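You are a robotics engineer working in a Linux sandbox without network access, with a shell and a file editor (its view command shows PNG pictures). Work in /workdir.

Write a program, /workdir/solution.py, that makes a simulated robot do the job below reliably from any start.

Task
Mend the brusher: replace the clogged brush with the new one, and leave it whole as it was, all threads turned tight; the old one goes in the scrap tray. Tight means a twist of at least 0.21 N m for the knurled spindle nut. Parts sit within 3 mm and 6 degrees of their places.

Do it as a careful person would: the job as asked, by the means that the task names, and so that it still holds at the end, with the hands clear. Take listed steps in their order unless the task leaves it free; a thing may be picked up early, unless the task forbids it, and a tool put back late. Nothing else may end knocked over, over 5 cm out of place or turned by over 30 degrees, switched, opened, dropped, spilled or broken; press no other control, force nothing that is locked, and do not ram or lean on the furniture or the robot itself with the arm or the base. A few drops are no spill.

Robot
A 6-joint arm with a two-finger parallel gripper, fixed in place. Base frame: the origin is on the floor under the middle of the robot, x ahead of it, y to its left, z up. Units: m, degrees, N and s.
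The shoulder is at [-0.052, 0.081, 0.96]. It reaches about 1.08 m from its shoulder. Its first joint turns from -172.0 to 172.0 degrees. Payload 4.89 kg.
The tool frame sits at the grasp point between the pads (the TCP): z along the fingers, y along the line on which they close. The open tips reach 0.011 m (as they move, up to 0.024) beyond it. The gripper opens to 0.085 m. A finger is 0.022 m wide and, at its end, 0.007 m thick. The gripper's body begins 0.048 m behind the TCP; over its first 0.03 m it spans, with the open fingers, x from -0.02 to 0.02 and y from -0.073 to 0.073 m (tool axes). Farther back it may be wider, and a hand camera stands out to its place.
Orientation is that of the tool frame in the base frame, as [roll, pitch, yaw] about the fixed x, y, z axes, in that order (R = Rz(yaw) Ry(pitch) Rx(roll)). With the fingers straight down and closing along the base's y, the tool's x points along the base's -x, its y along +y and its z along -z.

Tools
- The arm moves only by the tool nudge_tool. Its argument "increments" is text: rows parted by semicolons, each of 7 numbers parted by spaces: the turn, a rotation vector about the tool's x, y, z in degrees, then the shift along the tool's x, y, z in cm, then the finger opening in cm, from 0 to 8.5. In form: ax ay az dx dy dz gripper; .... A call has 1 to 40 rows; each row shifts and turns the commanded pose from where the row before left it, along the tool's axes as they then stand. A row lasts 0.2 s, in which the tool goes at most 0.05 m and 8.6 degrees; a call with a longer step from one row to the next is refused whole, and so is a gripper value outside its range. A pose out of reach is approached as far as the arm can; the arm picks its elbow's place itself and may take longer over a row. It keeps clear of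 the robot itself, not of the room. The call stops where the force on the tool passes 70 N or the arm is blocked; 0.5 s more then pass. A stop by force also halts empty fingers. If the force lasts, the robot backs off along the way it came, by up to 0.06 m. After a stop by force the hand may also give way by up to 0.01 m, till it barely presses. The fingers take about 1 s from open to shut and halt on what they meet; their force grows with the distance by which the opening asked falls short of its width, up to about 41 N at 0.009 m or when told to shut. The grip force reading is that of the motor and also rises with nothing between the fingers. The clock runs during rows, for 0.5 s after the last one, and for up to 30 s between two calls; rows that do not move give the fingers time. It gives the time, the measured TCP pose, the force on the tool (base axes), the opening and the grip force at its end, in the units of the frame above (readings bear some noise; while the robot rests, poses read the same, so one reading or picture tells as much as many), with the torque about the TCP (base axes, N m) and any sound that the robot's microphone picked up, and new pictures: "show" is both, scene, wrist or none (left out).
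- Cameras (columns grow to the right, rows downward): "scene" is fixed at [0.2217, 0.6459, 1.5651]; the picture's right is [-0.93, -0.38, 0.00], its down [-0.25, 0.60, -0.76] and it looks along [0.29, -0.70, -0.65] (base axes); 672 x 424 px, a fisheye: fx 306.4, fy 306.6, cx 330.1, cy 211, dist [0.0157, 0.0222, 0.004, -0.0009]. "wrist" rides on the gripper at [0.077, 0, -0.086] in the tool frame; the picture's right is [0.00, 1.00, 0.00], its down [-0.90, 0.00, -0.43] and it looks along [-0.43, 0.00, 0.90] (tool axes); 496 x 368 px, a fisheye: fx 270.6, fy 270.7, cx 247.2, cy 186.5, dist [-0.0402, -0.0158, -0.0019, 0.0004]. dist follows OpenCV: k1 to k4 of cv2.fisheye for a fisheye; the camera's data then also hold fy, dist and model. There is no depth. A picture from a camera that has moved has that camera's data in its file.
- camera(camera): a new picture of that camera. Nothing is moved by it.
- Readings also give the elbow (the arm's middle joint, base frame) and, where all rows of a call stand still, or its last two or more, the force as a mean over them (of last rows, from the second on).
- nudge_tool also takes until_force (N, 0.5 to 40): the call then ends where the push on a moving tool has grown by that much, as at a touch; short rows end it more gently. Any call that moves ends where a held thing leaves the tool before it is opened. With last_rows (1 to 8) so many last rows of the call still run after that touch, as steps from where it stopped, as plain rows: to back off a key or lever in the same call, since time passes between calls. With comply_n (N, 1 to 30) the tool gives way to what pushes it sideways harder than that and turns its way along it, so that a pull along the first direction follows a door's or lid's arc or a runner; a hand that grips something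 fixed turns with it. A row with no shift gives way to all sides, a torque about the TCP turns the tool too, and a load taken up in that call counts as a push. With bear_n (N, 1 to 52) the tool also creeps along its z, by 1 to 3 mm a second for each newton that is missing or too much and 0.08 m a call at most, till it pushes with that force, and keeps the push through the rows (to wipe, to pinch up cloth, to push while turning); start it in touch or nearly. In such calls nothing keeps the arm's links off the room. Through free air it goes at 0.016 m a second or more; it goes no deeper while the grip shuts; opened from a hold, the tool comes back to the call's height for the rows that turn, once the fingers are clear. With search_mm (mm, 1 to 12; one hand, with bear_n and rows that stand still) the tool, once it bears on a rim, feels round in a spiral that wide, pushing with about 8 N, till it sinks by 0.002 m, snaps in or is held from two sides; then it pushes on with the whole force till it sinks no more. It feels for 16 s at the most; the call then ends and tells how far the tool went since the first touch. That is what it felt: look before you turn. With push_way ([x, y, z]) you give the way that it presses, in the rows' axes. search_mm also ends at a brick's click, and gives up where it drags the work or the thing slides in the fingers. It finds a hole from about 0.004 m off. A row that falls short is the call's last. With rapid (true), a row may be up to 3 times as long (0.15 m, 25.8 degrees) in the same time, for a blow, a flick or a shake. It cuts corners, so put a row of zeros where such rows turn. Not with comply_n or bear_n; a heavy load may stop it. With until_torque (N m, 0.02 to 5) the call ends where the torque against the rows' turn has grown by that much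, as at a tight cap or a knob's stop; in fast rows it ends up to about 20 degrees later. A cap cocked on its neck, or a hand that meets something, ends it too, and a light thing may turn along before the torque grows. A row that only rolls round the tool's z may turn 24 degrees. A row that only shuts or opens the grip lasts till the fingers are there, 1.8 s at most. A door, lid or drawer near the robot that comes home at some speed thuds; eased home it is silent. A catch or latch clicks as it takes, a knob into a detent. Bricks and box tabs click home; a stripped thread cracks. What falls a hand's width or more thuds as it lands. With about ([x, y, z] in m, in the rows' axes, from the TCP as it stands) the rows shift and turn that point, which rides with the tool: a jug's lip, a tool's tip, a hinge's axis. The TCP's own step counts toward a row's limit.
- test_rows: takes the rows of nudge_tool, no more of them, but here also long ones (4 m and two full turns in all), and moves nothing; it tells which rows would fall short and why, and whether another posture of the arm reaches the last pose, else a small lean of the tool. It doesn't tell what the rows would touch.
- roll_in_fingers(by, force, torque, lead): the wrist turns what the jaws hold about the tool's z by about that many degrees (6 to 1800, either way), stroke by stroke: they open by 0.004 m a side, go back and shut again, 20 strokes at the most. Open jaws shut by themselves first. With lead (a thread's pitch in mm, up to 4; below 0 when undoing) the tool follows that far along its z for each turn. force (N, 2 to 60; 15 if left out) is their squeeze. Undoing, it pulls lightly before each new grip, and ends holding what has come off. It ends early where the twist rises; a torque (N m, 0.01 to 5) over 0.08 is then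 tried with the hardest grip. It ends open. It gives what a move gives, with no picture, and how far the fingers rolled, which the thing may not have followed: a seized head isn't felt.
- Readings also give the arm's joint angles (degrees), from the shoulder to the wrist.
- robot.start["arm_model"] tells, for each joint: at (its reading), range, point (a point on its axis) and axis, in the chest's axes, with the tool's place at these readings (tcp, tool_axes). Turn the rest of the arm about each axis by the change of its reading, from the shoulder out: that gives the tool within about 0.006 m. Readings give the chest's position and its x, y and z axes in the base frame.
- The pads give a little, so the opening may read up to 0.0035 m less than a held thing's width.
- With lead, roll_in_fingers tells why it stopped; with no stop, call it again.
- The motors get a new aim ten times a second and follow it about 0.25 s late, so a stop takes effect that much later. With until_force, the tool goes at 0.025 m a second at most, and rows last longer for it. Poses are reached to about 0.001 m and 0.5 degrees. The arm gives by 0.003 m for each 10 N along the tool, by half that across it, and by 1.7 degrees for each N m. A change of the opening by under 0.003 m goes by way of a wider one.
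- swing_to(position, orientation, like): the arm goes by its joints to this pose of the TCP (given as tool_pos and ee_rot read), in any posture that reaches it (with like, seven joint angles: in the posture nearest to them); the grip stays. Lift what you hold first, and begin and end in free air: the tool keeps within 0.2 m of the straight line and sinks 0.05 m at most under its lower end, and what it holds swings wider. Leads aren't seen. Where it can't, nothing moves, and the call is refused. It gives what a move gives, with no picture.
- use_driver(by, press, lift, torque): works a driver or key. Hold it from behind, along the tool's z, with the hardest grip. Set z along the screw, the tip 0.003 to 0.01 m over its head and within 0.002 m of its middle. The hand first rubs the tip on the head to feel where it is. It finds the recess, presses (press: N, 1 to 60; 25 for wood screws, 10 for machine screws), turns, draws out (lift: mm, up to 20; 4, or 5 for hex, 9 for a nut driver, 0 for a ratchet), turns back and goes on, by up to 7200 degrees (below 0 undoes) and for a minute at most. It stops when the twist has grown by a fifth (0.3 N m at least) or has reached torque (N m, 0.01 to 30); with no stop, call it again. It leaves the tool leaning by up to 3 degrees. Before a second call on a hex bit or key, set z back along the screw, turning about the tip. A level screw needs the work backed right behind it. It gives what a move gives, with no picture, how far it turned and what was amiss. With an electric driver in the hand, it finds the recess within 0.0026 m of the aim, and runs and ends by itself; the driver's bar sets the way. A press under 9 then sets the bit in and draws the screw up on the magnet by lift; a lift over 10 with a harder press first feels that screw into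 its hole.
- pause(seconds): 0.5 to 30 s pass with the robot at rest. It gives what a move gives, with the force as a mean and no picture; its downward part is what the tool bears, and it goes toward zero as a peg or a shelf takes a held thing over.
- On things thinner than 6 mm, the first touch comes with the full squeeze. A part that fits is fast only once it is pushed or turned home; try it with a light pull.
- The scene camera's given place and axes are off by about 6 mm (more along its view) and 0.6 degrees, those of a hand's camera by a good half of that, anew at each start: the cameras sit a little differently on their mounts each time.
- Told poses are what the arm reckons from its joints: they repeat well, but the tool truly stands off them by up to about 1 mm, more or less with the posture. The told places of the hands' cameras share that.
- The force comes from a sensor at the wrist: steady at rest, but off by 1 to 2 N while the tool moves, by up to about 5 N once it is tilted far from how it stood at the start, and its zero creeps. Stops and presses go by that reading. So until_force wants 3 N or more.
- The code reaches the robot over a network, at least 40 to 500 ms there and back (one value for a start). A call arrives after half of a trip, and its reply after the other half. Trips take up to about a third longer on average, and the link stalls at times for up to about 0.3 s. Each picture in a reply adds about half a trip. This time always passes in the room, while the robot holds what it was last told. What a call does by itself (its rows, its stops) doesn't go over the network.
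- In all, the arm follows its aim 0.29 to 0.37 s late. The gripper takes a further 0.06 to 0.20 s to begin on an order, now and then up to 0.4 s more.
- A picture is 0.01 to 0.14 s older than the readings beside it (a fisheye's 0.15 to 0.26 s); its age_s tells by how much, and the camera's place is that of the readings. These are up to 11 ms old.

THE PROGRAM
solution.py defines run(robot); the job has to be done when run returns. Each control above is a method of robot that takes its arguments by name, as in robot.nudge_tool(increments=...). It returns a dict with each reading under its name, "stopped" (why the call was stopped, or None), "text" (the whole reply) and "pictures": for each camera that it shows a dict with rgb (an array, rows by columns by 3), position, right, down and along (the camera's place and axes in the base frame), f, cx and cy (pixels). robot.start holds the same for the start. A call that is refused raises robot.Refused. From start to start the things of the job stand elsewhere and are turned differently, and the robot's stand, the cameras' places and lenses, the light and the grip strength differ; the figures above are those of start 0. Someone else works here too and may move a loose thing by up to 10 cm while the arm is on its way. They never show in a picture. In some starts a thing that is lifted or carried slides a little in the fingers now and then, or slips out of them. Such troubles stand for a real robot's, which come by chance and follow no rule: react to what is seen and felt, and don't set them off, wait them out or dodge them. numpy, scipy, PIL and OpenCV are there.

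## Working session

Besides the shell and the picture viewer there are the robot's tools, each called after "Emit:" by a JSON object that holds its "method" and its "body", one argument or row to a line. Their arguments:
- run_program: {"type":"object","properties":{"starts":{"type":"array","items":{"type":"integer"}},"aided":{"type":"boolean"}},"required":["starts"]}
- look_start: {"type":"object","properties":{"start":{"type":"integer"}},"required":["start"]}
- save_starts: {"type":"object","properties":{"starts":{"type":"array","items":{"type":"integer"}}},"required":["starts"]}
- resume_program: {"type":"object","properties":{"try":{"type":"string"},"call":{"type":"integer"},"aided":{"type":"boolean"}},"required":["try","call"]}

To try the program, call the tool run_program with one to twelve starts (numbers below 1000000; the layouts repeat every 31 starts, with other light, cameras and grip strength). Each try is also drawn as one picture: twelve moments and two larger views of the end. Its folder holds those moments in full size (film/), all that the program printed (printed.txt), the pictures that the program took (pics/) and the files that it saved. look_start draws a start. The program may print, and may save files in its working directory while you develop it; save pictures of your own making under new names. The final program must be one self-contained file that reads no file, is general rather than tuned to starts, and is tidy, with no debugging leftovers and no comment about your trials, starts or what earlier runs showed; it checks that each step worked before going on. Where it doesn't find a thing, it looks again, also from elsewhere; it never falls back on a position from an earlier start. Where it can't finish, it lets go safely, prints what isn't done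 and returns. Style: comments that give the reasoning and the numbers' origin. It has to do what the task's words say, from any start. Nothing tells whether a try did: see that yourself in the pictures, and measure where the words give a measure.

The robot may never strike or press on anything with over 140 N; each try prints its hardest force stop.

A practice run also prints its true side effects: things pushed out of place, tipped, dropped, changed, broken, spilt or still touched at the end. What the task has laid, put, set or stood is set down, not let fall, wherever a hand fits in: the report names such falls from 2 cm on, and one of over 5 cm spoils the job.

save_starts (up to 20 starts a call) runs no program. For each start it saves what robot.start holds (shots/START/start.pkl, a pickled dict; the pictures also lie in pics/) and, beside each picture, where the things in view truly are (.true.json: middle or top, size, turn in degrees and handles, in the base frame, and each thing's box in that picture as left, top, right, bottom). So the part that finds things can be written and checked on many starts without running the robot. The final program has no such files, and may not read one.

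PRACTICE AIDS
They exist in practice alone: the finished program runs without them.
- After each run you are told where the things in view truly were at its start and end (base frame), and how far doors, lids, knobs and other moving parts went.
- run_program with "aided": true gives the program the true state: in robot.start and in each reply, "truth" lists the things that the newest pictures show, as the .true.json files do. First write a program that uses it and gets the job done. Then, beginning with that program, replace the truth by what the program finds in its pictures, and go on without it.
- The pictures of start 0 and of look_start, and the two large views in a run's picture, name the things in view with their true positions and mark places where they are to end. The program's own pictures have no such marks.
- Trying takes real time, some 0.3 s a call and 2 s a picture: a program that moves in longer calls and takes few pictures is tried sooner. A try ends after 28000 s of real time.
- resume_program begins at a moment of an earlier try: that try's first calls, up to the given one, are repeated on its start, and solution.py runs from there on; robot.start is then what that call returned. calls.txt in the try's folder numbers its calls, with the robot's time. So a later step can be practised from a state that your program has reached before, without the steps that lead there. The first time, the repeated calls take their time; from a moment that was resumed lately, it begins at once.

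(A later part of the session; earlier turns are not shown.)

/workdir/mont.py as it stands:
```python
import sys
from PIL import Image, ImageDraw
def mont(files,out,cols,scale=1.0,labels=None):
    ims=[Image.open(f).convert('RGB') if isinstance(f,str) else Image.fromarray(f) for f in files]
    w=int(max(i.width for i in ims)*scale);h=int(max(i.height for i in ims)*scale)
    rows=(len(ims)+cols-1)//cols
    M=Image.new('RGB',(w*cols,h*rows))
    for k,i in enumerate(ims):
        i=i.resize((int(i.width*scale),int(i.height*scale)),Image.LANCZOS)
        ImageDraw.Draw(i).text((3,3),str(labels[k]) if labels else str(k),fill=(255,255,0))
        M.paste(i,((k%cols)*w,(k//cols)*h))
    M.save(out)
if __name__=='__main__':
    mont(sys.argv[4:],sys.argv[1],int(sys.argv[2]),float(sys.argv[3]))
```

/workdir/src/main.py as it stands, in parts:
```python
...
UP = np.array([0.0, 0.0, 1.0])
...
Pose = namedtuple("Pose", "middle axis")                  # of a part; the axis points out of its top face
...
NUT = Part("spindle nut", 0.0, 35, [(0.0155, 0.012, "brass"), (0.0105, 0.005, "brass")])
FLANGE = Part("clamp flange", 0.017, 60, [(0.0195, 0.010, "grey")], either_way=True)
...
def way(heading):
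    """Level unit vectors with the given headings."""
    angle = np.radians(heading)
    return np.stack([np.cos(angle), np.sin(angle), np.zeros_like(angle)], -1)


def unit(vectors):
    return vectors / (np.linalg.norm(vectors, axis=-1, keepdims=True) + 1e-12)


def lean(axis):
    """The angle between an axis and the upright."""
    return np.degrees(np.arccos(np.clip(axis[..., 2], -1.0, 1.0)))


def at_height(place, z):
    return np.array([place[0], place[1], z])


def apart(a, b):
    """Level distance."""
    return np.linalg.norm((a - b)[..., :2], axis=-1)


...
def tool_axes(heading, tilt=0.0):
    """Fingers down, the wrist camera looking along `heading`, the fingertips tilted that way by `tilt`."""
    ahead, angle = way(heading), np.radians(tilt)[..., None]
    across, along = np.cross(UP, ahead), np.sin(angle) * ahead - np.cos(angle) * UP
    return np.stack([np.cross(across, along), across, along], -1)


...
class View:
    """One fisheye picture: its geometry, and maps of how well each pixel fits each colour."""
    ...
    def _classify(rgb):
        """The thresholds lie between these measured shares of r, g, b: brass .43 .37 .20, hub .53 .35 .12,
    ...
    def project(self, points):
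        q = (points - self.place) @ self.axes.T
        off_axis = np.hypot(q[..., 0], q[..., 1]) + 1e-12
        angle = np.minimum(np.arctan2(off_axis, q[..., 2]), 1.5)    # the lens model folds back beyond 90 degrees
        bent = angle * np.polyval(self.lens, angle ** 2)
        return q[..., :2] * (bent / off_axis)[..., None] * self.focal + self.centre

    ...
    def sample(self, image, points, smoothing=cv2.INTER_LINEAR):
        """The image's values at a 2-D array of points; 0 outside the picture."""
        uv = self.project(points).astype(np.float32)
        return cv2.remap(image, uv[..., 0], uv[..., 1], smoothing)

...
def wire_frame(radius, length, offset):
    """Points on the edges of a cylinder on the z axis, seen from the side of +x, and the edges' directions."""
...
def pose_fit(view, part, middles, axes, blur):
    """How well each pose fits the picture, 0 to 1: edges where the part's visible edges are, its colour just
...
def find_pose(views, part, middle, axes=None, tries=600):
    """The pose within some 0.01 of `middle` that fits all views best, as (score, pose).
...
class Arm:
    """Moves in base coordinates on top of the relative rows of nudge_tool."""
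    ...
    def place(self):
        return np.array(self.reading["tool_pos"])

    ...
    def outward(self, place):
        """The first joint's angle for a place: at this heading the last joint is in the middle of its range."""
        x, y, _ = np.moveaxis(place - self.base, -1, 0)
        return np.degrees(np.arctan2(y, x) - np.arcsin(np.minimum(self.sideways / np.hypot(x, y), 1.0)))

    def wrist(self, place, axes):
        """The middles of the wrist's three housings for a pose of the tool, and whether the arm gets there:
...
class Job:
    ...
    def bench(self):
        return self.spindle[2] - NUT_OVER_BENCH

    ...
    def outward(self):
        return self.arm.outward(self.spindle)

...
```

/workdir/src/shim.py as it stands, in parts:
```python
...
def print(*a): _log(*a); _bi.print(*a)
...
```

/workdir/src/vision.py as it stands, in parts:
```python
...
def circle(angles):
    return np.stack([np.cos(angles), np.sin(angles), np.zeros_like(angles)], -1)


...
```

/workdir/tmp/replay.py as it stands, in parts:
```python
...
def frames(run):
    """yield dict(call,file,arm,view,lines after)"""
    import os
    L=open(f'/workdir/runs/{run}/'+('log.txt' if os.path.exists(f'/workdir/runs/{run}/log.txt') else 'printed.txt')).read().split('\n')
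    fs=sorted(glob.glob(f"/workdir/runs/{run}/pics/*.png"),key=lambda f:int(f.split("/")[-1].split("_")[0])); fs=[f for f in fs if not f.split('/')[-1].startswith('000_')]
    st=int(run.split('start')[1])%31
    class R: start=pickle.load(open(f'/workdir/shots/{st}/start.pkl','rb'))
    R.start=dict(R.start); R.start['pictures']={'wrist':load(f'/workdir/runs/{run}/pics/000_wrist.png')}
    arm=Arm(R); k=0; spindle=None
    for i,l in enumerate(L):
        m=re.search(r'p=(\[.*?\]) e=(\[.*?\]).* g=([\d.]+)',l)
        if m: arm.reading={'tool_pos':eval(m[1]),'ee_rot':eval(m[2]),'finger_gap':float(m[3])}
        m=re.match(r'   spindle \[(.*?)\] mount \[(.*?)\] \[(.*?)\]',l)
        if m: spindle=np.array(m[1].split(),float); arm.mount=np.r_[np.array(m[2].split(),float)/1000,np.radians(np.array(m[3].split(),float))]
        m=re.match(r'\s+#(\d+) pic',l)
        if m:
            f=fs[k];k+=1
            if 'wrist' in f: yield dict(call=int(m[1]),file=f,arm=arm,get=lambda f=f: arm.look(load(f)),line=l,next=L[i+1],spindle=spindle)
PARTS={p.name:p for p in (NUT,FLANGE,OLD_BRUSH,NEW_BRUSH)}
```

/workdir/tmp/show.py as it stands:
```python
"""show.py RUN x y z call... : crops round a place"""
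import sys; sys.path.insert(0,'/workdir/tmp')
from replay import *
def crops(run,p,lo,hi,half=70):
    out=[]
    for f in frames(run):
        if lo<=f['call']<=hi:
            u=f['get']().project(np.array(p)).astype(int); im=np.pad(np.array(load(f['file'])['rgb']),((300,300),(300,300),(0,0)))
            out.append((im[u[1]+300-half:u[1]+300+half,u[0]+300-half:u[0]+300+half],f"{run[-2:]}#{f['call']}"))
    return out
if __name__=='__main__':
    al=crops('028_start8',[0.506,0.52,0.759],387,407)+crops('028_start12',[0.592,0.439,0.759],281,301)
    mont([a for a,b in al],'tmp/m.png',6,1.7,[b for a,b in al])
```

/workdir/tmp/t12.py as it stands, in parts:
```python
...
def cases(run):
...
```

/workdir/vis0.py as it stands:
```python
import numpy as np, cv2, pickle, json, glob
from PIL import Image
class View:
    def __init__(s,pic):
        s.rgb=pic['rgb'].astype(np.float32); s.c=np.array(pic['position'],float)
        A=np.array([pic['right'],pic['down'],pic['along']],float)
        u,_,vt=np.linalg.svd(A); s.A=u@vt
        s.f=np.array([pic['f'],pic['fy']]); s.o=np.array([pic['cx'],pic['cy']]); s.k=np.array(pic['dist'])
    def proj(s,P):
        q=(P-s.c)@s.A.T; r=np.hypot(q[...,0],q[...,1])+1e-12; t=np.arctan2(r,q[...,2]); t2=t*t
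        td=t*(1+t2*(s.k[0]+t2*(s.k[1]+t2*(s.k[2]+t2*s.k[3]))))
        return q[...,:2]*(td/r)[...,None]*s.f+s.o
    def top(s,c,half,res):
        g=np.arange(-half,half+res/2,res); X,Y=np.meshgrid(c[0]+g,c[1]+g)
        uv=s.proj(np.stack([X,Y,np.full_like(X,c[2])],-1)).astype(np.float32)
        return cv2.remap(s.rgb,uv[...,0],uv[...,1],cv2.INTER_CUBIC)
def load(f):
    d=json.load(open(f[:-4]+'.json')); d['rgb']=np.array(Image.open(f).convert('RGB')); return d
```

```bash
cd /workdir && cat > tmp/ortho.py <<'EOF'
import sys; sys.path.insert(0,'/workdir/tmp')
from replay import *
def ortho(run,lo,hi):
    acc=None
    for f in frames(run):
        if f['spindle'] is None: continue
        if not lo<=f['call']<=hi: continue
        sp=f['spindle']; fac=45 if sp[1]>0.2 else (0 if sp[1]>-0.3 else -45)
        a=np.arange(0.35,-0.3,-0.002); l=np.arange(0.6,-0.6,-0.002)
        A,Lf=np.meshgrid(a,l,indexing='ij')
        g=at_height(sp,sp[2]-0.143)+A[...,None]*way(fac)+Lf[...,None]*way(fac+90)
        v=f['get']()
        if v.place[2]<0.98: continue
        w=v.sample(v.clear,g)*(v.sample(v.rgb,g).mean(-1)>0.02)/ (np.linalg.norm((g-v.place)[...,:2],axis=-1)+0.02)**6
        im=v.sample(v.rgb,g)
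        if acc is None: acc=im*0; W=w*0
        acc+=im*w[...,None]; W+=w
    im=(acc/(W[...,None]+1e-9)*170).clip(0,255).astype(np.uint8).copy()
    for x in np.arange(-0.5,0.51,0.1):
        for y in np.arange(-0.2,0.31,0.1):
            cv2.circle(im,(int((0.6-x)/0.002),int((0.35-y)/0.002)),2,(255,0,255),-1)
    return im
if __name__=='__main__':
    ims=[ortho('031_start102',225,381),ortho('031_start101',199,306),ortho('031_start103',150,260),ortho('031_start29',100,260)]
    mont(ims,'tmp/m.png',2,1.0,['102','101','103','29'])
EOF
python3 tmp/ortho.py; python3 - <<'EOF'
import json,glob,numpy as np
w=lambda a:np.array([np.cos(np.radians(a)),np.sin(np.radians(a)),0])
for s in range(31):
    T={}
    for f in glob.glob(f'/workdir/shots/{s}/pics/*.true.json'):
        for t in json.load(open(f))['things']:
            if 'centre' in t: T[t['name']]=t
    if 'knurled spindle nut' not in T: print(s,'-'); continue
    n=T['knurled spindle nut']; sp=np.array(n['centre']); fac=n['yaw']+90
    b=lambda k:(np.round([(np.array(T[k]['centre'])-sp)@w(fac),(np.array(T[k]['centre'])-sp)@w(fac+90)],2).tolist(),round(T[k]['yaw']-n['yaw'])) if k in T else None
    print(s,sp[:2],fac,'new',b('new brush'),'tray',b('scrap tray'),'leaf',b('leaflet'))
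EOF
```

```text
0 [0.67  0.458] 45.0 new ([0.04, -0.1], -4) tray None leaf None
1 [0.776 0.423] 45.0 new ([-0.03, -0.13], 118) tray None leaf None
2 -
3 [0.741 0.387] 45.0 new ([0.05, -0.15], -39) tray ([-0.04, 0.21], -17) leaf None
4 [0.741 0.459] 45.0 new ([-0.01, -0.26], 217) tray None leaf None
5 [0.741 0.458] 45.0 new ([-0.1, -0.11], -60) tray None leaf None
6 [0.776 0.423] 45.0 new ([-0.01, -0.16], -25) tray None leaf None
7 [0.67  0.458] 45.0 new ([-0.1, -0.29], -82) tray None leaf None
8 [0.6   0.458] 45.0 new ([-0.05, -0.15], 24) tray None leaf None
9 [ 0.898 -0.2  ] 0.0 new ([-0.05, -0.27], -36) tray None leaf None
10 [0.776 0.423] 45.0 new ([-0.1, -0.07], 157) tray None leaf None
11 [0.705 0.494] 45.0 new ([-0.03, -0.22], 168) tray None leaf None
12 [0.706 0.423] 45.0 new ([-0.05, -0.12], -56) tray None leaf None
13 [0.706 0.423] 45.0 new ([-0.06, -0.28], 17) tray None leaf None
14 [0.776 0.352] 45.0 new ([0.02, -0.18], 224) tray ([-0.04, 0.23], 7) leaf None
15 -
16 [0.67  0.458] 45.0 new ([0.13, -0.08], 132) tray None leaf None
17 [0.6   0.458] 45.0 new ([-0.0, -0.25], 79) tray None leaf None
18 [0.741 0.317] 45.0 new ([0.0, -0.11], 191) tray None leaf None
19 [0.635 0.494] 45.0 new ([0.08, -0.28], 91) tray None leaf None
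20 [0.741 0.529] 45.0 new ([-0.03, -0.22], 104) tray None leaf None
21 [0.776 0.352] 45.0 new ([0.0, -0.19], 205) tray None leaf None
22 [0.741 0.458] 45.0 new ([0.01, -0.13], -50) tray None leaf None
23 [0.741 0.458] 45.0 new ([0.07, -0.09], 128) tray None leaf None
24 [0.741 0.387] 45.0 new ([-0.1, -0.22], 135) tray None leaf None
25 [0.741 0.388] 45.0 new ([-0.06, -0.13], -63) tray None leaf None
26 [0.741 0.387] 45.0 new ([-0.06, -0.17], 218) tray ([-0.05, 0.16], -18) leaf None
27 [0.706 0.423] 45.0 new ([-0.05, -0.16], 155) tray None leaf None
28 [0.706 0.423] 45.0 new ([0.1, -0.07], 74) tray None leaf None
29 [0.741 0.388] 45.0 new ([0.04, -0.23], 130) tray None leaf None
30 [0.706 0.352] 45.0 new ([-0.02, -0.2], 68) tray ([-0.04, 0.19], -40) leaf NoneTraceback (most recent call last):
  File "/workdir/tmp/ortho.py", line 24, in <module>
    ims=[ortho('031_start102',225,381),ortho('031_start101',199,306),ortho('031_start103',150,260),ortho('031_start29',100,260)]
                                                                     ~~~~~^^^^^^^^^^^^^^^^^^^^^^^^
  File "/workdir/tmp/ortho.py", line 18, in ortho
    im=(acc/(W[...,None]+1e-9)*170).clip(0,255).astype(np.uint8).copy()
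             ^
UnboundLocalError: cannot access local variable 'W' where it is not associated with a value
```

View /workdir/tmp/m.png

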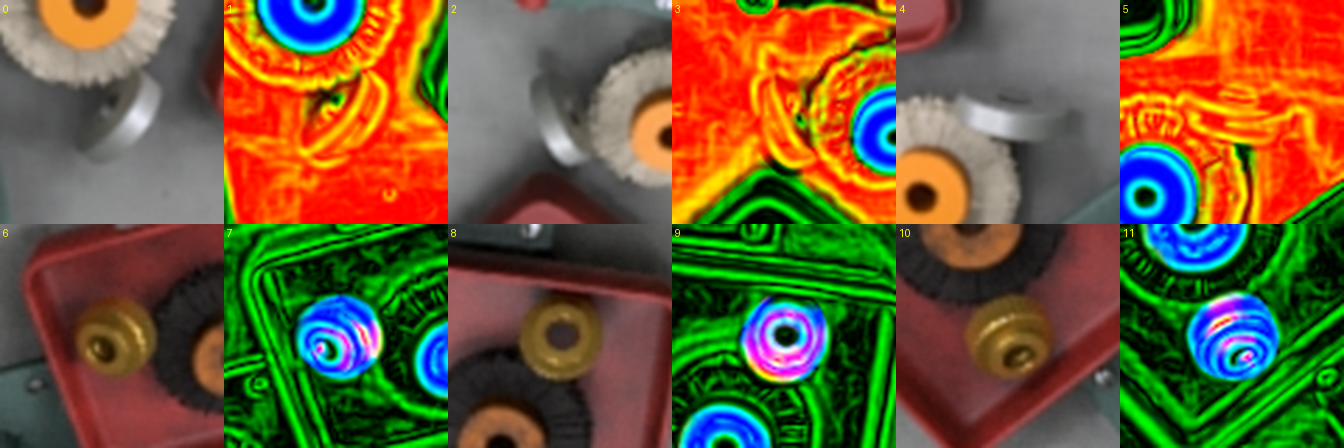

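```bash
cd /workdir && ls runs/031_start101/pics | tail -3; ls runs/031_start102/pics | tail -3; grep -c " pic" runs/031_start102/log.txt; grep -n "spindle \[" runs/031_start102/log.txt | head -3; sed -n 1,12p runs/031_start102/log.txt | cut -c1-150; cat mont.py; python3 - <<'EOF'
import sys; sys.path.insert(0,'/workdir/tmp')
from replay import *
for f in frames('031_start101'):
    if f['call']>190:
        v=f['get'](); print(f['call'],f['file'],v.place,f['spindle']); break
EOF
```

```text
347_wrist.png
351_wrist.json
351_wrist.png
426_wrist.png
430_wrist.json
430_wrist.png
71
9:   spindle [ 0.8919 -0.2001  0.8729] mount [0. 0. 0.] [-0.  0.  0.]
21:   spindle [ 0.8985 -0.1997  0.8676] mount [1.6 0.  0. ] [ 0.   -0.08 -0.01]
27:   spindle [ 0.8979 -0.1998  0.8836] mount [1.2 4.2 2. ] [ 0.32 -0.11 -0.04]
<< find_brusher  -> [ 0.8905 -0.2047  0.8844]
  #1 t=3.3 n=12  p=[0.7585, -0.2354, 1.1586] e=[-179.8, -0.2, 157.4] F=[-0.1, -0.5, 0.0] T=[0.06, 0.01, -0.01] g=0.0852/0.0 j6=-6.4  
  #2 pic new [0.85, -0.473, 0.752] y-126.0 t0; fl [0.898, -0.2, 0.861] y-90.0 t0; nut [0.898, -0.2, 0.874] y-90.0 t0; old [0.898, -0.2, 0.844] y-90.0 
<< find_brusher  -> [ 0.8944 -0.2001  0.8687]
  #3 t=6.3 n=8  p=[0.8241, -0.0832, 1.1585] e=[179.9, 0.0, 157.3] F=[0.0, -0.3, 0.2] T=[0.05, 0.0, -0.01] g=0.0852/0.1 j6=6.4  
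  #4 pic tray [0.932, -0.019, 0.755] y-127.0 t0
<< find_brusher  -> [ 0.8961 -0.2046  0.8609]
<< solve_spindle   -> 0.0592
   spindle [ 0.8919 -0.2001  0.8729] mount [0. 0. 0.] [-0.  0.  0.]
  #5 t=9.8 n=10  p=[0.8925, -0.2, 0.9836] e=[179.9, 0.0, 157.3] F=[-0.2, -0.2, 0.3] T=[0.03, -0.04, 0.0] g=0.0852/0.0 j6=0.2  
  #6 t=11.1 n=2  p=[0.8925, -0.1999, 0.9835] e=[179.9, 0.0, 156.8] F=[0.4, -0.3, 0.3] T=[0.07, 0.05, -0.01] g=0.0852/0.0 j6=0.7  
  #7 t=12.3 n=1 {'seconds': 0.5} p=[0.8925, -0.1999, 0.9835] e=[179.9, 0.0, 156.8] F=[0.1, -0.2, 0.3] T=[0.05, 0.02, 0.01] g=0.0852/0.1 j6=0.7  
import sys
from PIL import Image, ImageDraw
def mont(files,out,cols,scale=1.0,labels=None):
    ims=[Image.open(f).convert('RGB') if isinstance(f,str) else Image.fromarray(f) for f in files]
    w=int(max(i.width for i in ims)*scale);h=int(max(i.height for i in ims)*scale)
    rows=(len(ims)+cols-1)//cols
    M=Image.new('RGB',(w*cols,h*rows))
    for k,i in enumerate(ims):
        i=i.resize((int(i.width*scale),int(i.height*scale)),Image.LANCZOS)
        ImageDraw.Draw(i).text((3,3),str(labels[k]) if labels else str(k),fill=(255,255,0))
        M.paste(i,((k%cols)*w,(k//cols)*h))
    M.save(out)
if __name__=='__main__':
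    mont(sys.argv[4:],sys.argv[1],int(sys.argv[2]),float(sys.argv[3]))
199 /workdir/runs/031_start101/pics/239_wrist.png [0.59358634 0.28542892 1.00762873] [0.5994 0.4583 0.8827]
```

```bash
cd /workdir && sed -i 's/if v.place\[2\]<0.98: continue/if f["arm"].place[2]<0.93: continue/' tmp/ortho.py && python3 tmp/ortho.py && python3 - <<'EOF'
import json,glob
for s in (26,27,101,102,103,104):
    d=json.load(open(f'/workdir/runs/031_start{s}/pics/000_wrist.json')); print(s,{k:d[k] for k in d if k in('position','f','along')})
EOF
```

```text
26 {'position': [0.3049, 0.5168, 1.1856], 'along': [0.431, 0.0001, -0.9024], 'f': 270.6}
27 {'position': [0.2236, 0.4283, 1.2458], 'along': [0.4304, -0.0006, -0.9027], 'f': 270.6}
101 {'position': [0.1384, 0.5415, 1.2018], 'along': [0.43, 0.0001, -0.9028], 'f': 270.6}
102 {'position': [0.4029, -0.2774, 1.2448], 'along': [0.4308, -0.0024, -0.9025], 'f': 270.6}
103 {'position': [0.4208, 0.2002, 1.1808], 'along': [0.4299, -0.0008, -0.9029], 'f': 270.6}
104 {'position': [0.0292, 0.5934, 1.1815], 'along': [0.4291, 0.0011, -0.9033], 'f': 270.6}
```

View /workdir/tmp/m.png

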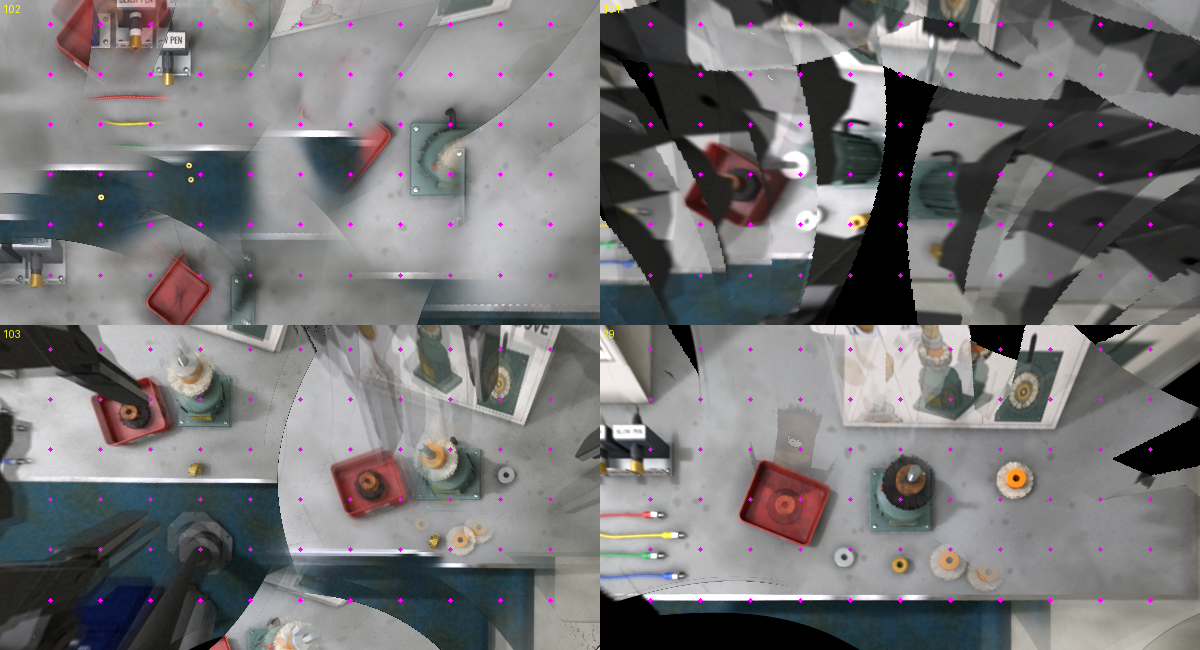

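```bash
cd /workdir && python3 - <<'EOF'
import sys,pickle,json,glob; sys.path[:0]=['src']
from main import *
for s in (0,1,9,10,16,20,29):
    class R: start=pickle.load(open(f'shots/{s}/start.pkl','rb'))
    a=Arm(R)
    T={t['name']:t for f in glob.glob(f'shots/{s}/pics/*.true.json') for t in json.load(open(f))['things'] if 'centre' in t}
    n=T['knurled spindle nut']; sp=np.array(n['centre']); fac=n['yaw']+90
    out=[]
    for left in (0.25,0.13,-0.13,-0.2,-0.3):
        best=None
        for ahead in np.arange(-0.2,0.2,0.005):
            p=sp+ahead*way(fac)+left*way(fac+90)
            if all(a.wrist(at_height(p,z),tool_axes(a.outward(p)))[1] for z in (0.762,0.943)): best=ahead
        out.append(None if best is None else round(best,3))
    print(s,sp,'r',round(apart(sp,a.base),3),'deepest ahead at left .25,.13,-.13,-.2,-.3:',[float(x) if x is not None else None for x in out])
EOF
grep -h "free_spot" runs/031_start*/log.txt | head -30
```

```text
0 [0.67  0.458 0.874] r 0.763 deepest ahead at left .25,.13,-.13,-.2,-.3: [0.115, 0.125, 0.095, 0.07, 0.025]
1 [0.776 0.423 0.874] r 0.832 deepest ahead at left .25,.13,-.13,-.2,-.3: [0.075, 0.07, 0.01, -0.025, -0.085]
9 [ 0.898 -0.2    0.874] r 0.862 deepest ahead at left .25,.13,-.13,-.2,-.3: [0.04, 0.04, -0.02, -0.055, -0.115]
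10 [0.776 0.423 0.874] r 0.832 deepest ahead at left .25,.13,-.13,-.2,-.3: [0.075, 0.07, 0.01, -0.025, -0.085]
16 [0.67  0.458 0.874] r 0.763 deepest ahead at left .25,.13,-.13,-.2,-.3: [0.115, 0.125, 0.095, 0.07, 0.025]
20 [0.741 0.529 0.874] r 0.862 deepest ahead at left .25,.13,-.13,-.2,-.3: [0.015, 0.025, -0.01, -0.03, -0.075]
29 [0.741 0.388 0.874] r 0.784 deepest ahead at left .25,.13,-.13,-.2,-.3: [0.125, 0.12, 0.06, 0.025, -0.035]
<< free_spot  spindle nut -> [0.5092 0.3649 0.7397]
<< free_spot  clamp flange -> [0.4412 0.4489 0.7397]
<< free_spot  new brush -> [0.5932 0.2969 0.7397]
<< free_spot  spindle nut -> [ 0.768  -0.1991  0.7396]
<< free_spot  clamp flange -> [ 0.776  -0.0951  0.7396]
<< free_spot  new brush -> [ 0.772  -0.2951  0.7396]
<< free_spot  spindle nut -> [0.6569 0.3585 0.7395]
<< free_spot  clamp flange -> [0.8609 0.3345 0.7395]
<< free_spot  spindle nut -> [0.7569 0.2665 0.7395]
<< free_spot  spindle nut -> [0.6157 0.4001 0.7397]
<< free_spot  clamp flange -> [0.7037 0.3321 0.7397]
<< free_spot  spindle nut -> [0.6319 0.3173 0.7397]
<< free_spot  clamp flange -> [0.6799 0.2533 0.7397]
<< free_spot  spindle nut -> [0.6156 0.33   0.7401]
<< free_spot  clamp flange -> [0.5476 0.406  0.7401]
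<< free_spot  spindle nut -> [0.6824 0.2618 0.739 ]
<< free_spot  clamp flange -> [0.7544 0.1978 0.739 ]
<< free_spot  new brush -> [0.6224 0.3298 0.739 ]
<< free_spot  spindle nut -> [0.6503 0.2947 0.7393]
<< free_spot  clamp flange -> [0.7143 0.2307 0.7393]
<< free_spot  spindle nut -> [0.6151 0.3301 0.7395]
<< free_spot  clamp flange -> [0.5511 0.4461 0.7395]
<< free_spot  spindle nut -> [0.6153 0.3292 0.7383]
<< free_spot  clamp flange -> [0.5473 0.4452 0.7383]
<< free_spot  new brush -> [0.6913 0.2652 0.7383]
<< free_spot  spindle nut -> [0.6471 0.298  0.7392]
<< free_spot  clamp flange -> [0.5791 0.386  0.7392]
<< free_spot  new brush -> [0.7191 0.234  0.7392]
<< free_spot  spindle nut -> [0.615  0.2631 0.7395]
<< free_spot  clamp flange -> [0.687  0.1991 0.7395]
```

```bash
cd /workdir && python3 - <<'EOF'
p='tmp/replay.py'
s=open(p).read()
s=s.replace("    R.start=dict(R.start); R.start['pictures']={'wrist':load(f'/workdir/runs/{run}/pics/000_wrist.png')}\n","    R.start=dict(R.start); R.start['pictures']={'wrist':load(f'/workdir/shots/{st}/pics/000_wrist.png')}\n")
open(p,'w').write(s)
EOF
cat > tmp/t103.py <<'EOF'
import sys; sys.path.insert(0,'/workdir/tmp')
from replay import *
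from show import crops
V={}
for f in frames('031_start103'):
    if 225<f['call']<260: V[f['call']]=f['get']()
print(list(V))
a=[V[k] for k in (229,233,237)]; b=[V[k] for k in (241,245,249)]
true=np.array([0.6457,0.3219,0.7553]); ax=unit(np.array([0.5,-0.87,0]))
for name,vs in (('a',a),('b',b),('ab',a+b)):
    for axes in (None,[ax]):
        sc,p=find_pose(vs,NUT,true,axes); print(name,axes is not None,round(sc,3),p.middle.round(4),p.axis.round(2),round(float(lean(p.axis))))
al=crops('031_start103',true,225,260,40)
mont([x for x,_ in al],'tmp/m.png',4,3.5,[y for _,y in al])
EOF
python3 tmp/t103.py
```

```text
[229, 233, 237, 241, 245, 249, 251, 258]
a False 0.167 [0.6477 0.3192 0.7507] [-0.3   0.54  0.79] 38
a True 0.16 [0.6451 0.3206 0.751 ] [ 0.55 -0.84 -0.03] 92
b False 0.174 [0.6481 0.3199 0.7508] [-0.33  0.5   0.8 ] 37
b True 0.178 [0.646  0.3219 0.7502] [ 0.56 -0.83  0.02] 89
ab False 0.164 [0.6479 0.3196 0.7508] [-0.3   0.53  0.79] 37
ab True 0.162 [0.6458 0.3215 0.7501] [ 0.54 -0.84  0.03] 88
```

```bash
cd /workdir && python3 - <<'EOF'
p='tmp/replay.py'
s=open(p).read()
s=s.replace("            if 'wrist' in f: yield","            if 'wrist' in f and k==1:\n                c=View(load(f)); old=arm.to_camera; arm.to_camera=c.axes@(c.place-arm.place)\n            if 'wrist' in f: yield")
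open(p,'w').write(s)
EOF
python3 tmp/t103.py; grep "   spindle" runs/031_start103/log.txt | tail -1
```

```text
[229, 233, 237, 241, 245, 249, 251, 258]
a False 0.188 [0.6465 0.3194 0.7519] [-0.01 -0.32  0.95] 19
a True 0.197 [0.6456 0.3216 0.7554] [ 0.52 -0.85 -0.02] 91
b False 0.176 [0.646  0.3211 0.7532] [ 0.5  -0.59  0.63] 51
b True 0.22 [0.646  0.3217 0.755 ] [ 0.55 -0.83  0.02] 89
ab False 0.173 [0.6471 0.3197 0.7517] [-0.06 -0.37  0.93] 22
ab True 0.204 [0.6459 0.3217 0.7551] [ 0.53 -0.85  0.01] 90
   spindle [0.776  0.423  0.8825] mount [-4.1 -1.7  0.2] [-0.06  0.05 -0.06]
```

View /workdir/tmp/m.png

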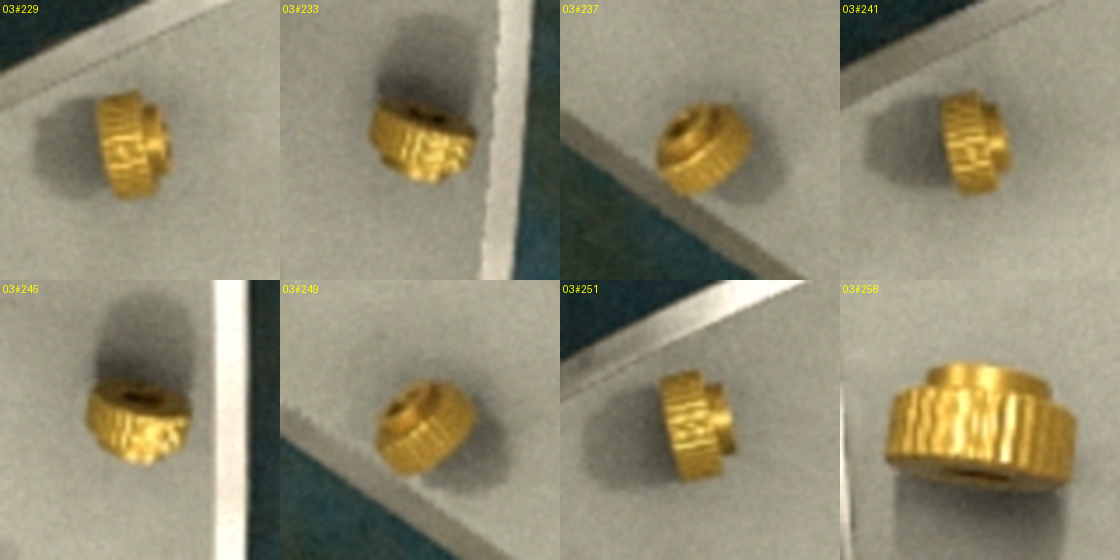

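```bash
cd /workdir && cat > tmp/t103b.py <<'EOF'
import sys; sys.path.insert(0,'/workdir/tmp')
from replay import *
V={}
for f in frames('031_start103'):
    if 225<f['call']<250: V[f['call']]=f['get']()
true=Pose(np.array([0.6459,0.3217,0.7551]),unit(np.array([0.53,-0.85,0])))
bad=Pose(np.array([0.6471,0.3197,0.7517]),unit(np.array([-0.06,-0.37,0.93])))
ims=[]
for kind in range(3):
  for k,v in V.items():
    u=v.project(true.middle).astype(int); h=30; S=4
    src=[(v.rgb*150).clip(0,255),np.dstack([v.colours['brass']*255]*3),np.dstack([np.linalg.norm(v.edges,axis=2)*255]*3)][kind].astype(np.uint8)
    im=cv2.resize(src[u[1]-h:u[1]+h,u[0]-h:u[0]+h],None,fx=S,fy=S,interpolation=cv2.INTER_NEAREST).copy()
    if kind==0:
      for pose,c in ((true,(0,255,0)),(bad,(255,0,255))):
        R=Rotation.align_vectors([pose.axis],[UP])[0]
        for cyl in NUT.cylinders:
            for q in v.project(pose.middle+R.apply(wire_frame(*cyl)[0][:48])): cv2.circle(im,tuple(((q-u+h+0.5)*S).astype(int)),1,c,-1)
    ims.append(im)
mont(ims,'tmp/m.png',6,0.9)
for k,v in V.items(): print(k,[pose_fit(v,NUT,p.middle[None],p.axis[None],0.3).round(2) for p in (true,bad)])
EOF
python3 tmp/t103b.py; ls tmp/*.py; ls tmp/*.pkl 2>/dev/null
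```

```text
229 [array([0.19]), array([0.21])]
233 [array([0.22]), array([0.1])]
237 [array([0.17]), array([0.24])]
241 [array([0.16]), array([0.18])]
245 [array([0.24]), array([0.08])]
249 [array([0.25]), array([0.24])]
tmp/a.py
tmp/exp.py
tmp/falls.py
tmp/gen.py
tmp/juggle.py
tmp/ortho.py
tmp/raw.py
tmp/replay.py
tmp/resume.py
tmp/show.py
tmp/skel.py
tmp/t1.py
tmp/t10.py
tmp/t103.py
tmp/t103b.py
tmp/t11.py
tmp/t12.py
tmp/t13.py
tmp/t14.py
tmp/t15.py
tmp/t16.py
tmp/t17.py
tmp/t18.py
tmp/t18b.py
tmp/t2.py
tmp/t3.py
tmp/t4.py
tmp/t5.py
tmp/t6.py
tmp/t7.py
tmp/t8.py
tmp/t9.py
tmp/traydrop.py
tmp/t17.pkl
```

View /workdir/tmp/m.png

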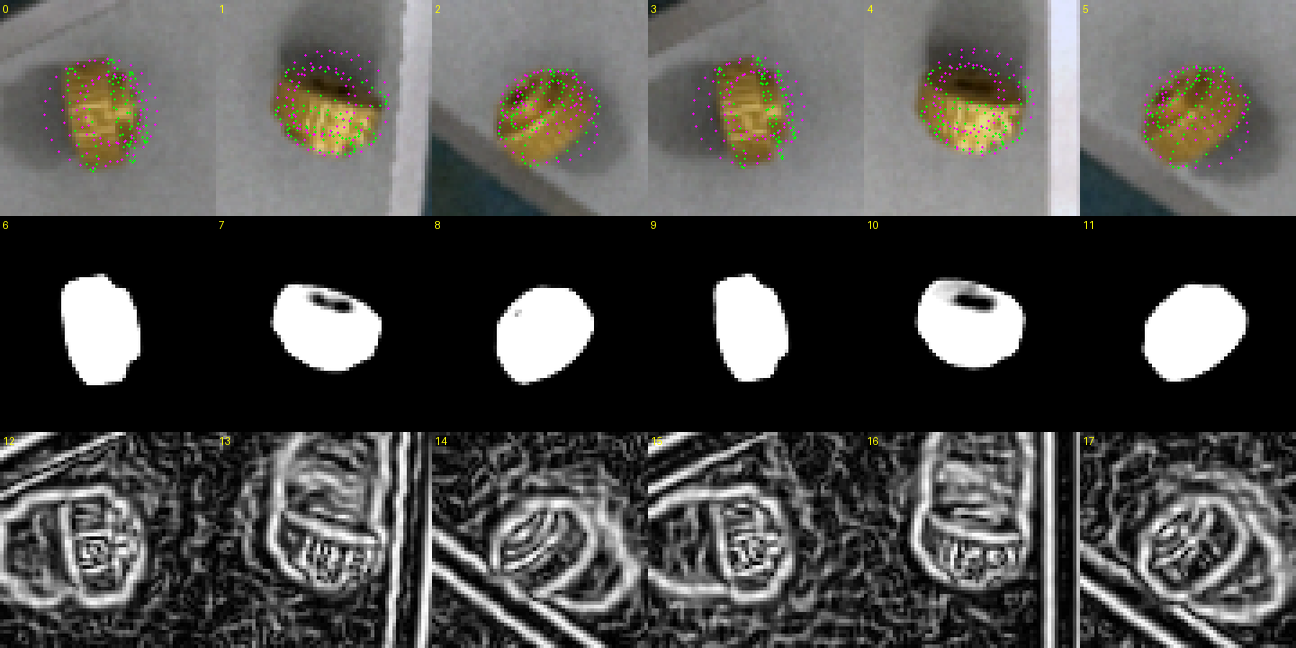

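```bash
cd /workdir && sed -i 's/ax=unit(np.array(\[0.5,-0.87,0\]))/ax=unit(np.array([-0.5,0.87,0]))/' tmp/t103.py && python3 tmp/t103.py; cat tmp/t17.py | head -60; cat tmp/t18.py | head -50
```

```text
[229, 233, 237, 241, 245, 249, 251, 258]
a False 0.188 [0.6465 0.3194 0.7519] [-0.01 -0.32  0.95] 19
a True 0.165 [0.647  0.3184 0.7557] [-0.52  0.85  0.11] 84
b False 0.176 [0.646  0.3211 0.7532] [ 0.5  -0.59  0.63] 51
b True 0.16 [0.6475 0.3184 0.7546] [-0.49  0.86  0.16] 81
ab False 0.173 [0.6471 0.3197 0.7517] [-0.06 -0.37  0.93] 22
ab True 0.159 [0.6473 0.3185 0.7552] [-0.51  0.85  0.14] 82
import sys,time,pickle; sys.path.insert(0,'/workdir/tmp')
from t12 import *
def one(c):
    run,name,place,views,(tp,tt),sp,o,calls=c; part=PARTS[name]; job=J(sp,o); job.facing=45.
    clues=[]
    for v in views:
        for cl in job.clues(v,part,place):
            if all(np.linalg.norm(cl-q)>0.008 for q in clues): clues.append(cl)
    g=sorted([find_pose(views,part,cl,tries=260) for cl in clues],key=lambda x:-x[0]); out=[]
    for s,p in g:
        if s<0.12 or not job.may_rest(part,p): continue
        roll=unit(np.cross(p.axis,UP)); sh=np.array([0,-.012,.012,-.02,.02,-.03,.03])
        F=[np.mean([pose_fit(v,part,p.middle+sh[:,None]*roll,np.tile(p.axis,(7,1)),b) for v in views],0) for b in (0.5,1.0)]
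        out.append(dict(run=run,call=calls[0],true=np.linalg.norm(p.middle-tp)<0.012,s=s,F=F,ab=job.from_spindle(p.middle),over=job.over_floor(part,p),lean=lean(p.axis),d=apart(p.middle,place),tt=tt))
    return out
if __name__=='__main__':
    cv2.setNumThreads(1)
    C=[c for run in sys.argv[1:] for c in cases(run) if c[1]=='clamp flange']
    print(len(C))
    with Pool(2) as p: R=sum(p.map(one,C,1),[])
    pickle.dump(R,open('/workdir/tmp/t17.pkl','wb'))
import sys,pickle,json,glob; sys.path[:0]=['/workdir','/workdir/src']
from main import *
bad=0
for d in sorted(glob.glob('shots/*'),key=lambda s:int(s.split('/')[1])):
    st=pickle.load(open(d+'/start.pkl','rb'))
    class R: start=st
    arm=Arm(R); tr=None
    for c in ('wrist','scene'):
        for t in json.load(open(f'{d}/pics/000_{c}.true.json'))['things']:
            if t['name']=='clogged brush': tr=np.array(t['centre'])+[0,0,0.0385]
    out=[find_brusher(arm.look(st['pictures']['wrist'])),find_brusher(View(st['pictures']['scene']))]
    print(d[6:],[None if o is None or tr is None else round(float(np.linalg.norm(o-tr)),3) for o in out],end='; ')
```

```bash
cd /workdir && cat > tmp/t103c.py <<'EOF'
import sys; sys.path.insert(0,'/workdir/tmp')
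from replay import *
V={}
for f in frames('031_start103'):
    if 225<f['call']<260: V[f['call']]=f['get']()
true=Pose(np.array([0.6459,0.3217,0.7551]),unit(np.array([0.53,-0.85,0])))
ims=[]
for k in (241,245,249,258):
    v=V[k]
    u=v.project(true.middle).astype(int); h=22 if k!=258 else 44; S=308//(2*h)
    src=(v.rgb*150).clip(0,255).astype(np.uint8)
    im=cv2.resize(src[u[1]-h:u[1]+h,u[0]-h:u[0]+h],None,fx=S,fy=S,interpolation=cv2.INTER_CUBIC).copy()
    R=Rotation.align_vectors([true.axis],[UP])[0]
    for cyl,c in zip(NUT.cylinders,((0,255,0),(0,0,255))):
        for q in v.project(true.middle+R.apply(wire_frame(*cyl)[0][:48])): cv2.circle(im,tuple(((q-u+h+0.5)*S).astype(int)),2,c,-1)
    ims.append(im)
mont(ims,'tmp/m.png',4,1)
EOF
python3 tmp/t103c.py; cat tmp/t12.py
```

```text
import sys,time; sys.path.insert(0,'/workdir/tmp')
from replay import *
from multiprocessing import Pool
SH={'nut':NUT,'fl':FLANGE,'old':OLD_BRUSH,'new':NEW_BRUSH}
def cases(run):
    L=open(f'/workdir/runs/{run}/log.txt').read().split('\n')
    truth={}; T={}; rounds=[]; part=None
    for i,l in enumerate(L):
        m=re.match(r'>> spot_fallen +(.*?) \[',l)
        if m: part=PARTS[m[1]]
        m=re.match(r'>> look_round +\[(.*?)\]',l)
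        if m: rounds.append([part,np.array(m[1].split(),float),[]])
        m=re.match(r'\s+#(\d+) pic(.*)',l)
        if m:
            for t in re.finditer(r'(\w+) (\[.*?\]) y(\S+) t(\d+)',m[2]): truth[SH.get(t[1])]=(np.array(eval(t[2])),int(t[4]))
            if rounds and len(rounds[-1][2])<3: rounds[-1][2].append(int(m[1])); T[int(m[1])]=dict(truth)
    want={c for r in rounds for c in r[2]}; V={}
    for f in frames(run):
        if f['call'] in want: V[f['call']]=f['get'](); sp=f['spindle']; arm=f['arm']
    seen=set()
    for part,place,calls in rounds:
        if len(calls)==3:
            key=(part.name,tuple(T[calls[-1]][part][0]),tuple(place.round(2)))
            if key not in seen:
                seen.add(key); yield run,part.name,place,[V[c] for c in calls],T[calls[-1]][part],sp,arm.outward(sp),calls
class J(Job):
    def __init__(s,sp,o): s.spindle=sp; s.o=o; s.tray=None
    outward=property(lambda s:s.o)
def one(c):
    run,name,place,views,(tp,tt),sp,o,calls=c; part=PARTS[name]; job=J(sp,o); t=time.process_time()
    clues=[]
    for v in views:
        for cl in job.clues(v,part,place):
            if all(np.linalg.norm(cl-q)>0.008 for q in clues): clues.append(cl)
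    g=sorted([find_pose(views,part,cl,tries=260) for cl in clues],key=lambda x:-x[0])
    true=[round(s,2) for s,p in g if np.linalg.norm(p.middle-tp)<0.012][:1]
    false=[(round(s,2),round(float(p.middle[2]),3),int(lean(p.axis))) for s,p in g if np.linalg.norm(p.middle-tp)>=0.012][:2]
    return f"{run} {calls[0]} {name[-6:]} d={apart(tp,place):.2f} t{tt} n={len(clues)} true {true} false {false} {time.process_time()-t:.0f}s".replace('np.float64','').replace('np.float32','')
if __name__=='__main__':
    cv2.setNumThreads(1)
    C=[c for run in sys.argv[1:] for c in cases(run)]
    C=[c for c in C if c[1]=='clamp flange']
    print(len(C))
    with Pool(4) as p:
        for r in p.imap(one,C): print(r,flush=True)
```

View /workdir/tmp/m.png

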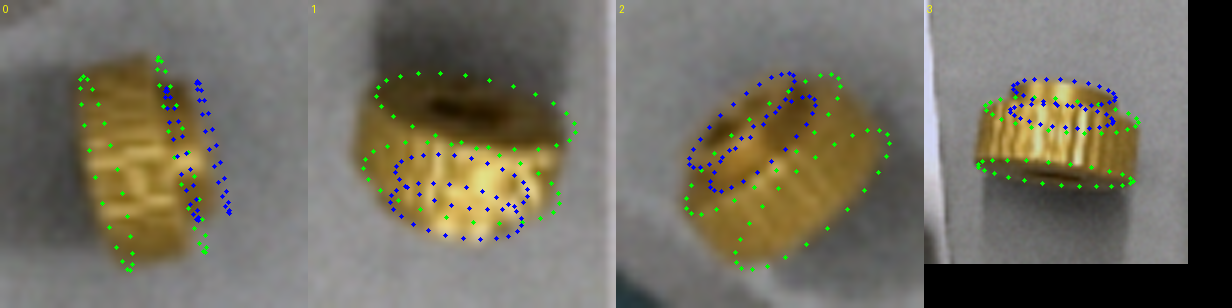

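```bash
cd /workdir && nproc && grep -c ">> look_round" runs/*/log.txt | grep -v ":0" | tr '\n' ' '; cat > tmp/bench_make.py <<'EOF'
import sys,pickle; sys.path.insert(0,'/workdir/tmp')
from t12 import *
out=[]
for run in sorted(d.split('/')[-2] for d in glob.glob('/workdir/runs/*/log.txt')):
    if int(run[:3])<17 or '>> look_round' not in open(f'/workdir/runs/{run}/log.txt').read(): continue
    try:
        for r,name,place,views,(tp,tt),sp,o,calls in cases(run):
            for v in views:
                v.rgb=v.rgb.astype(np.float16); v.colours=None; v.clear=v.clear.astype(np.uint8)
            out.append((r,name,place,views,(tp,tt),sp,o,calls))
    except Exception as e: print(run,'failed',repr(e))
pickle.dump(out,open('/tmp/bench.pkl','wb'))
import collections
print(len(out),collections.Counter((c[1],apart(c[2],c[4][0])<0.012) for c in out))
EOF
python3 tmp/bench_make.py; ls -la /tmp/bench.pkl; free -g | head -2
```

```text
2
runs/022_start0/log.txt:6 runs/022_start2/log.txt:17 runs/023_start1/log.txt:46 runs/023_start3/log.txt:14 runs/023_start6/log.txt:22 runs/024_start2/log.txt:2 runs/025_start13/log.txt:2 runs/025_start3/log.txt:14 runs/025_start4/log.txt:4 runs/025_start9/log.txt:4 runs/026_start19/log.txt:4 runs/026_start20/log.txt:2 runs/026_start24/log.txt:2 runs/026_start25/log.txt:4 runs/026_start3/log.txt:2 runs/027_start10/log.txt:2 runs/027_start6/log.txt:2 runs/028_start1/log.txt:55 runs/028_start12/log.txt:50 runs/028_start17/log.txt:43 runs/028_start22/log.txt:26 runs/028_start7/log.txt:34 runs/028_start8/log.txt:34 runs/029_start12/log.txt:4 runs/030_start8/log.txt:13 runs/031_start101/log.txt:11 runs/031_start102/log.txt:13 runs/031_start103/log.txt:2 runs/031_start26/log.txt:4 runs/031_start27/log.txt:2 runs/031_start28/log.txt:2 022_start0 failed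 SyntaxError('invalid syntax', ('<string>', 1, 23, '[0.565, 0.684, 0.744] y-6.0 tNone; tray [0.565, 0.684, 0.755]', 1, 24))
022_start2 failed SyntaxError('invalid syntax', ('<string>', 1, 23, '[0.578, 0.554, 0.744] y-28.0 tNone; tray [0.578, 0.554, 0.755]', 1, 24))
029_start12 failed TypeError("unsupported operand type(s) for -: 'NoneType' and 'float'")
030_start8 failed TypeError("unsupported operand type(s) for -: 'NoneType' and 'float'")
336 Counter({('spindle nut', np.False_): 75, ('clamp flange', np.False_): 72, ('new brush', np.True_): 51, ('new brush', np.False_): 33, ('clogged brush', np.True_): 32, ('clamp flange', np.True_): 30, ('spindle nut', np.True_): 26, ('clogged brush', np.False_): 17})
-rw-r--r-- 1 agent agent 1288571302 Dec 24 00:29 /tmp/bench.pkl
               total        used        free      shared  buff/cache   available
Mem:               3           0           2           0           1           3
```

```bash
cd /workdir && python3 - <<'EOF'
import sys,pickle,os; sys.path.insert(0,'/workdir/tmp')
from replay import *
C=pickle.load(open('/tmp/bench.pkl','rb')); os.makedirs('/tmp/bench',exist_ok=True)
idx=[]
for i,c in enumerate(C):
    pickle.dump(c,open(f'/tmp/bench/{i}.pkl','wb')); idx.append((i,c[0],c[1],float(apart(c[2],c[4][0])),c[4][1],c[4][0],c[7]))
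pickle.dump(idx,open('/tmp/bench/idx.pkl','wb'))
import collections
for n in PARTS: print(n,sorted(t for i,r,name,d,t,p,_ in idx if name==n and d<0.012))
print('nut all',sorted(t for i,r,name,d,t,p,_ in idx if name=='spindle nut' and d<0.12))
EOF
rm /tmp/bench.pkl
cat > tmp/bench.py <<'EOF'
import sys,pickle,time,importlib; sys.path.insert(0,'/workdir/tmp')
from replay import *
from multiprocessing import Pool
IDX=pickle.load(open('/tmp/bench/idx.pkl','rb'))
def case(i):
    c=pickle.load(open(f'/tmp/bench/{i}.pkl','rb'))
    for v in c[3]:
        v.rgb=v.rgb.astype(np.float32); v.clear=v.clear.astype(np.float32); v.colours=v._classify(cv2.GaussianBlur(v.rgb,(0,0),0.8))
    return c
def one(i):
    run,name,place,views,(tp,tt),sp,o,calls=case(i); part=PARTS[name]; out=[]; t=time.process_time()
    for off in ([0.002,-0.001,0.002],[-0.002,0.002,-0.002]):
        s,p=main.find_pose(views,part,tp+off)
        l=float(lean(p.axis)); e=abs(l-tt) if part is not FLANGE else min(abs(l-tt),abs(180-l-tt))
        out.append((s,e,np.linalg.norm(p.middle-tp)*1000))
    return i,run,calls[0],name,tt,out,time.process_time()-t
def bench(names,dmax=0.06,show=12):
    cv2.setNumThreads(1)
    I=[x[0] for x in IDX if x[2] in names and x[3]<dmax and x[5][2]>0.5]
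    with Pool(2) as p: R=p.map(one,I,1)
    for n in names:
        r=[x for x in R if x[3]==n]; a=np.array([o for x in r for o in x[5]])
        print(n,len(r),'score min/10%/med',np.percentile(a[:,0],[0,10,50]).round(2),'lean err med/90/max',np.percentile(a[:,1],[50,90,100]).round(0),'>12:',int((a[:,1]>show).sum()),'>25:',int((a[:,1]>25).sum()),'pos',np.percentile(a[:,2],[50,90,100]).round(1),'t',round(np.mean([x[6] for x in r])/2,1))
        print('   bad:',[(x[0],x[4],[(round(float(o[0]),2),int(o[1])) for o in x[5]]) for x in r if max(o[1] for o in x[5])>show])
    return R
if __name__=='__main__': bench(sys.argv[1:] or list(PARTS))
EOF
time python3 tmp/bench.py "spindle nut" "new brush" "clogged brush"
```

```text
spindle nut [0, 0, 0, 0, 0, 0, 0, 0, 0, 0, 0, 9, 32, 90, 90, 90, 90, 90, 90, 90, 90, 90, 125, 152, 180, 180]
clamp flange [0, 0, 0, 0, 0, 0, 0, 0, 0, 0, 0, 0, 0, 0, 0, 0, 0, 18, 18, 90, 157, 180, 180, 180, 180, 180, 180, 180, 180, 180]
clogged brush [0, 0, 0, 0, 0, 0, 0, 0, 0, 0, 0, 0, 0, 0, 0, 8, 8, 8, 12, 13, 13, 180, 180, 180, 180, 180, 180, 180, 180, 180, 180, 180]
new brush [0, 0, 0, 0, 0, 0, 0, 0, 0, 0, 0, 0, 0, 0, 0, 0, 0, 0, 0, 0, 0, 0, 0, 0, 0, 8, 8, 9, 9, 10, 14, 14, 14, 15, 16, 16, 16, 17, 17, 17, 17, 17, 21, 29, 180, 180, 180, 180, 180, 180, 180]
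nut all [0, 0, 0, 0, 0, 0, 0, 0, 0, 0, 0, 0, 0, 9, 9, 32, 32, 90, 90, 90, 90, 90, 90, 90, 90, 90, 90, 90, 125, 152, 152, 152, 152, 152, 152, 180, 180, 180, 180]
spindle nut 29 score min/10%/med [0.17 0.2  0.34] lean err med/90/max [  4.  96. 179.] >12: 15 >25: 13 pos [1.4 3.9 5.8] t 3.0
   bad: [(0, 180, [(0.4, 178), (0.4, 178)]), (22, 90, [(0.26, 46), (0.3, 0)]), (186, 0, [(0.3, 16), (0.3, 16)]), (271, 180, [(0.35, 153), (0.34, 174)]), (272, 180, [(0.34, 178), (0.34, 162)]), (273, 90, [(0.21, 44), (0.3, 0)]), (274, 90, [(0.21, 47), (0.31, 1)]), (326, 90, [(0.17, 45), (0.19, 70)]), (327, 90, [(0.17, 53), (0.18, 62)])]
new brush 57 score min/10%/med [0.29 0.31 0.37] lean err med/90/max [ 3.  7. 10.] >12: 0 >25: 0 pos [1.2 3.  4. ] t 3.5
   bad: []
clogged brush 34 score min/10%/med [0.16 0.25 0.35] lean err med/90/max [  4.   8. 176.] >12: 4 >25: 4 pos [2.4 3.4 4.7] t 2.7
   bad: [(181, 0, [(0.28, 175), (0.28, 175)]), (182, 0, [(0.25, 175), (0.25, 175)])]
real	6m28.440s
user	11m6.637s
sys	1m30.280s
```

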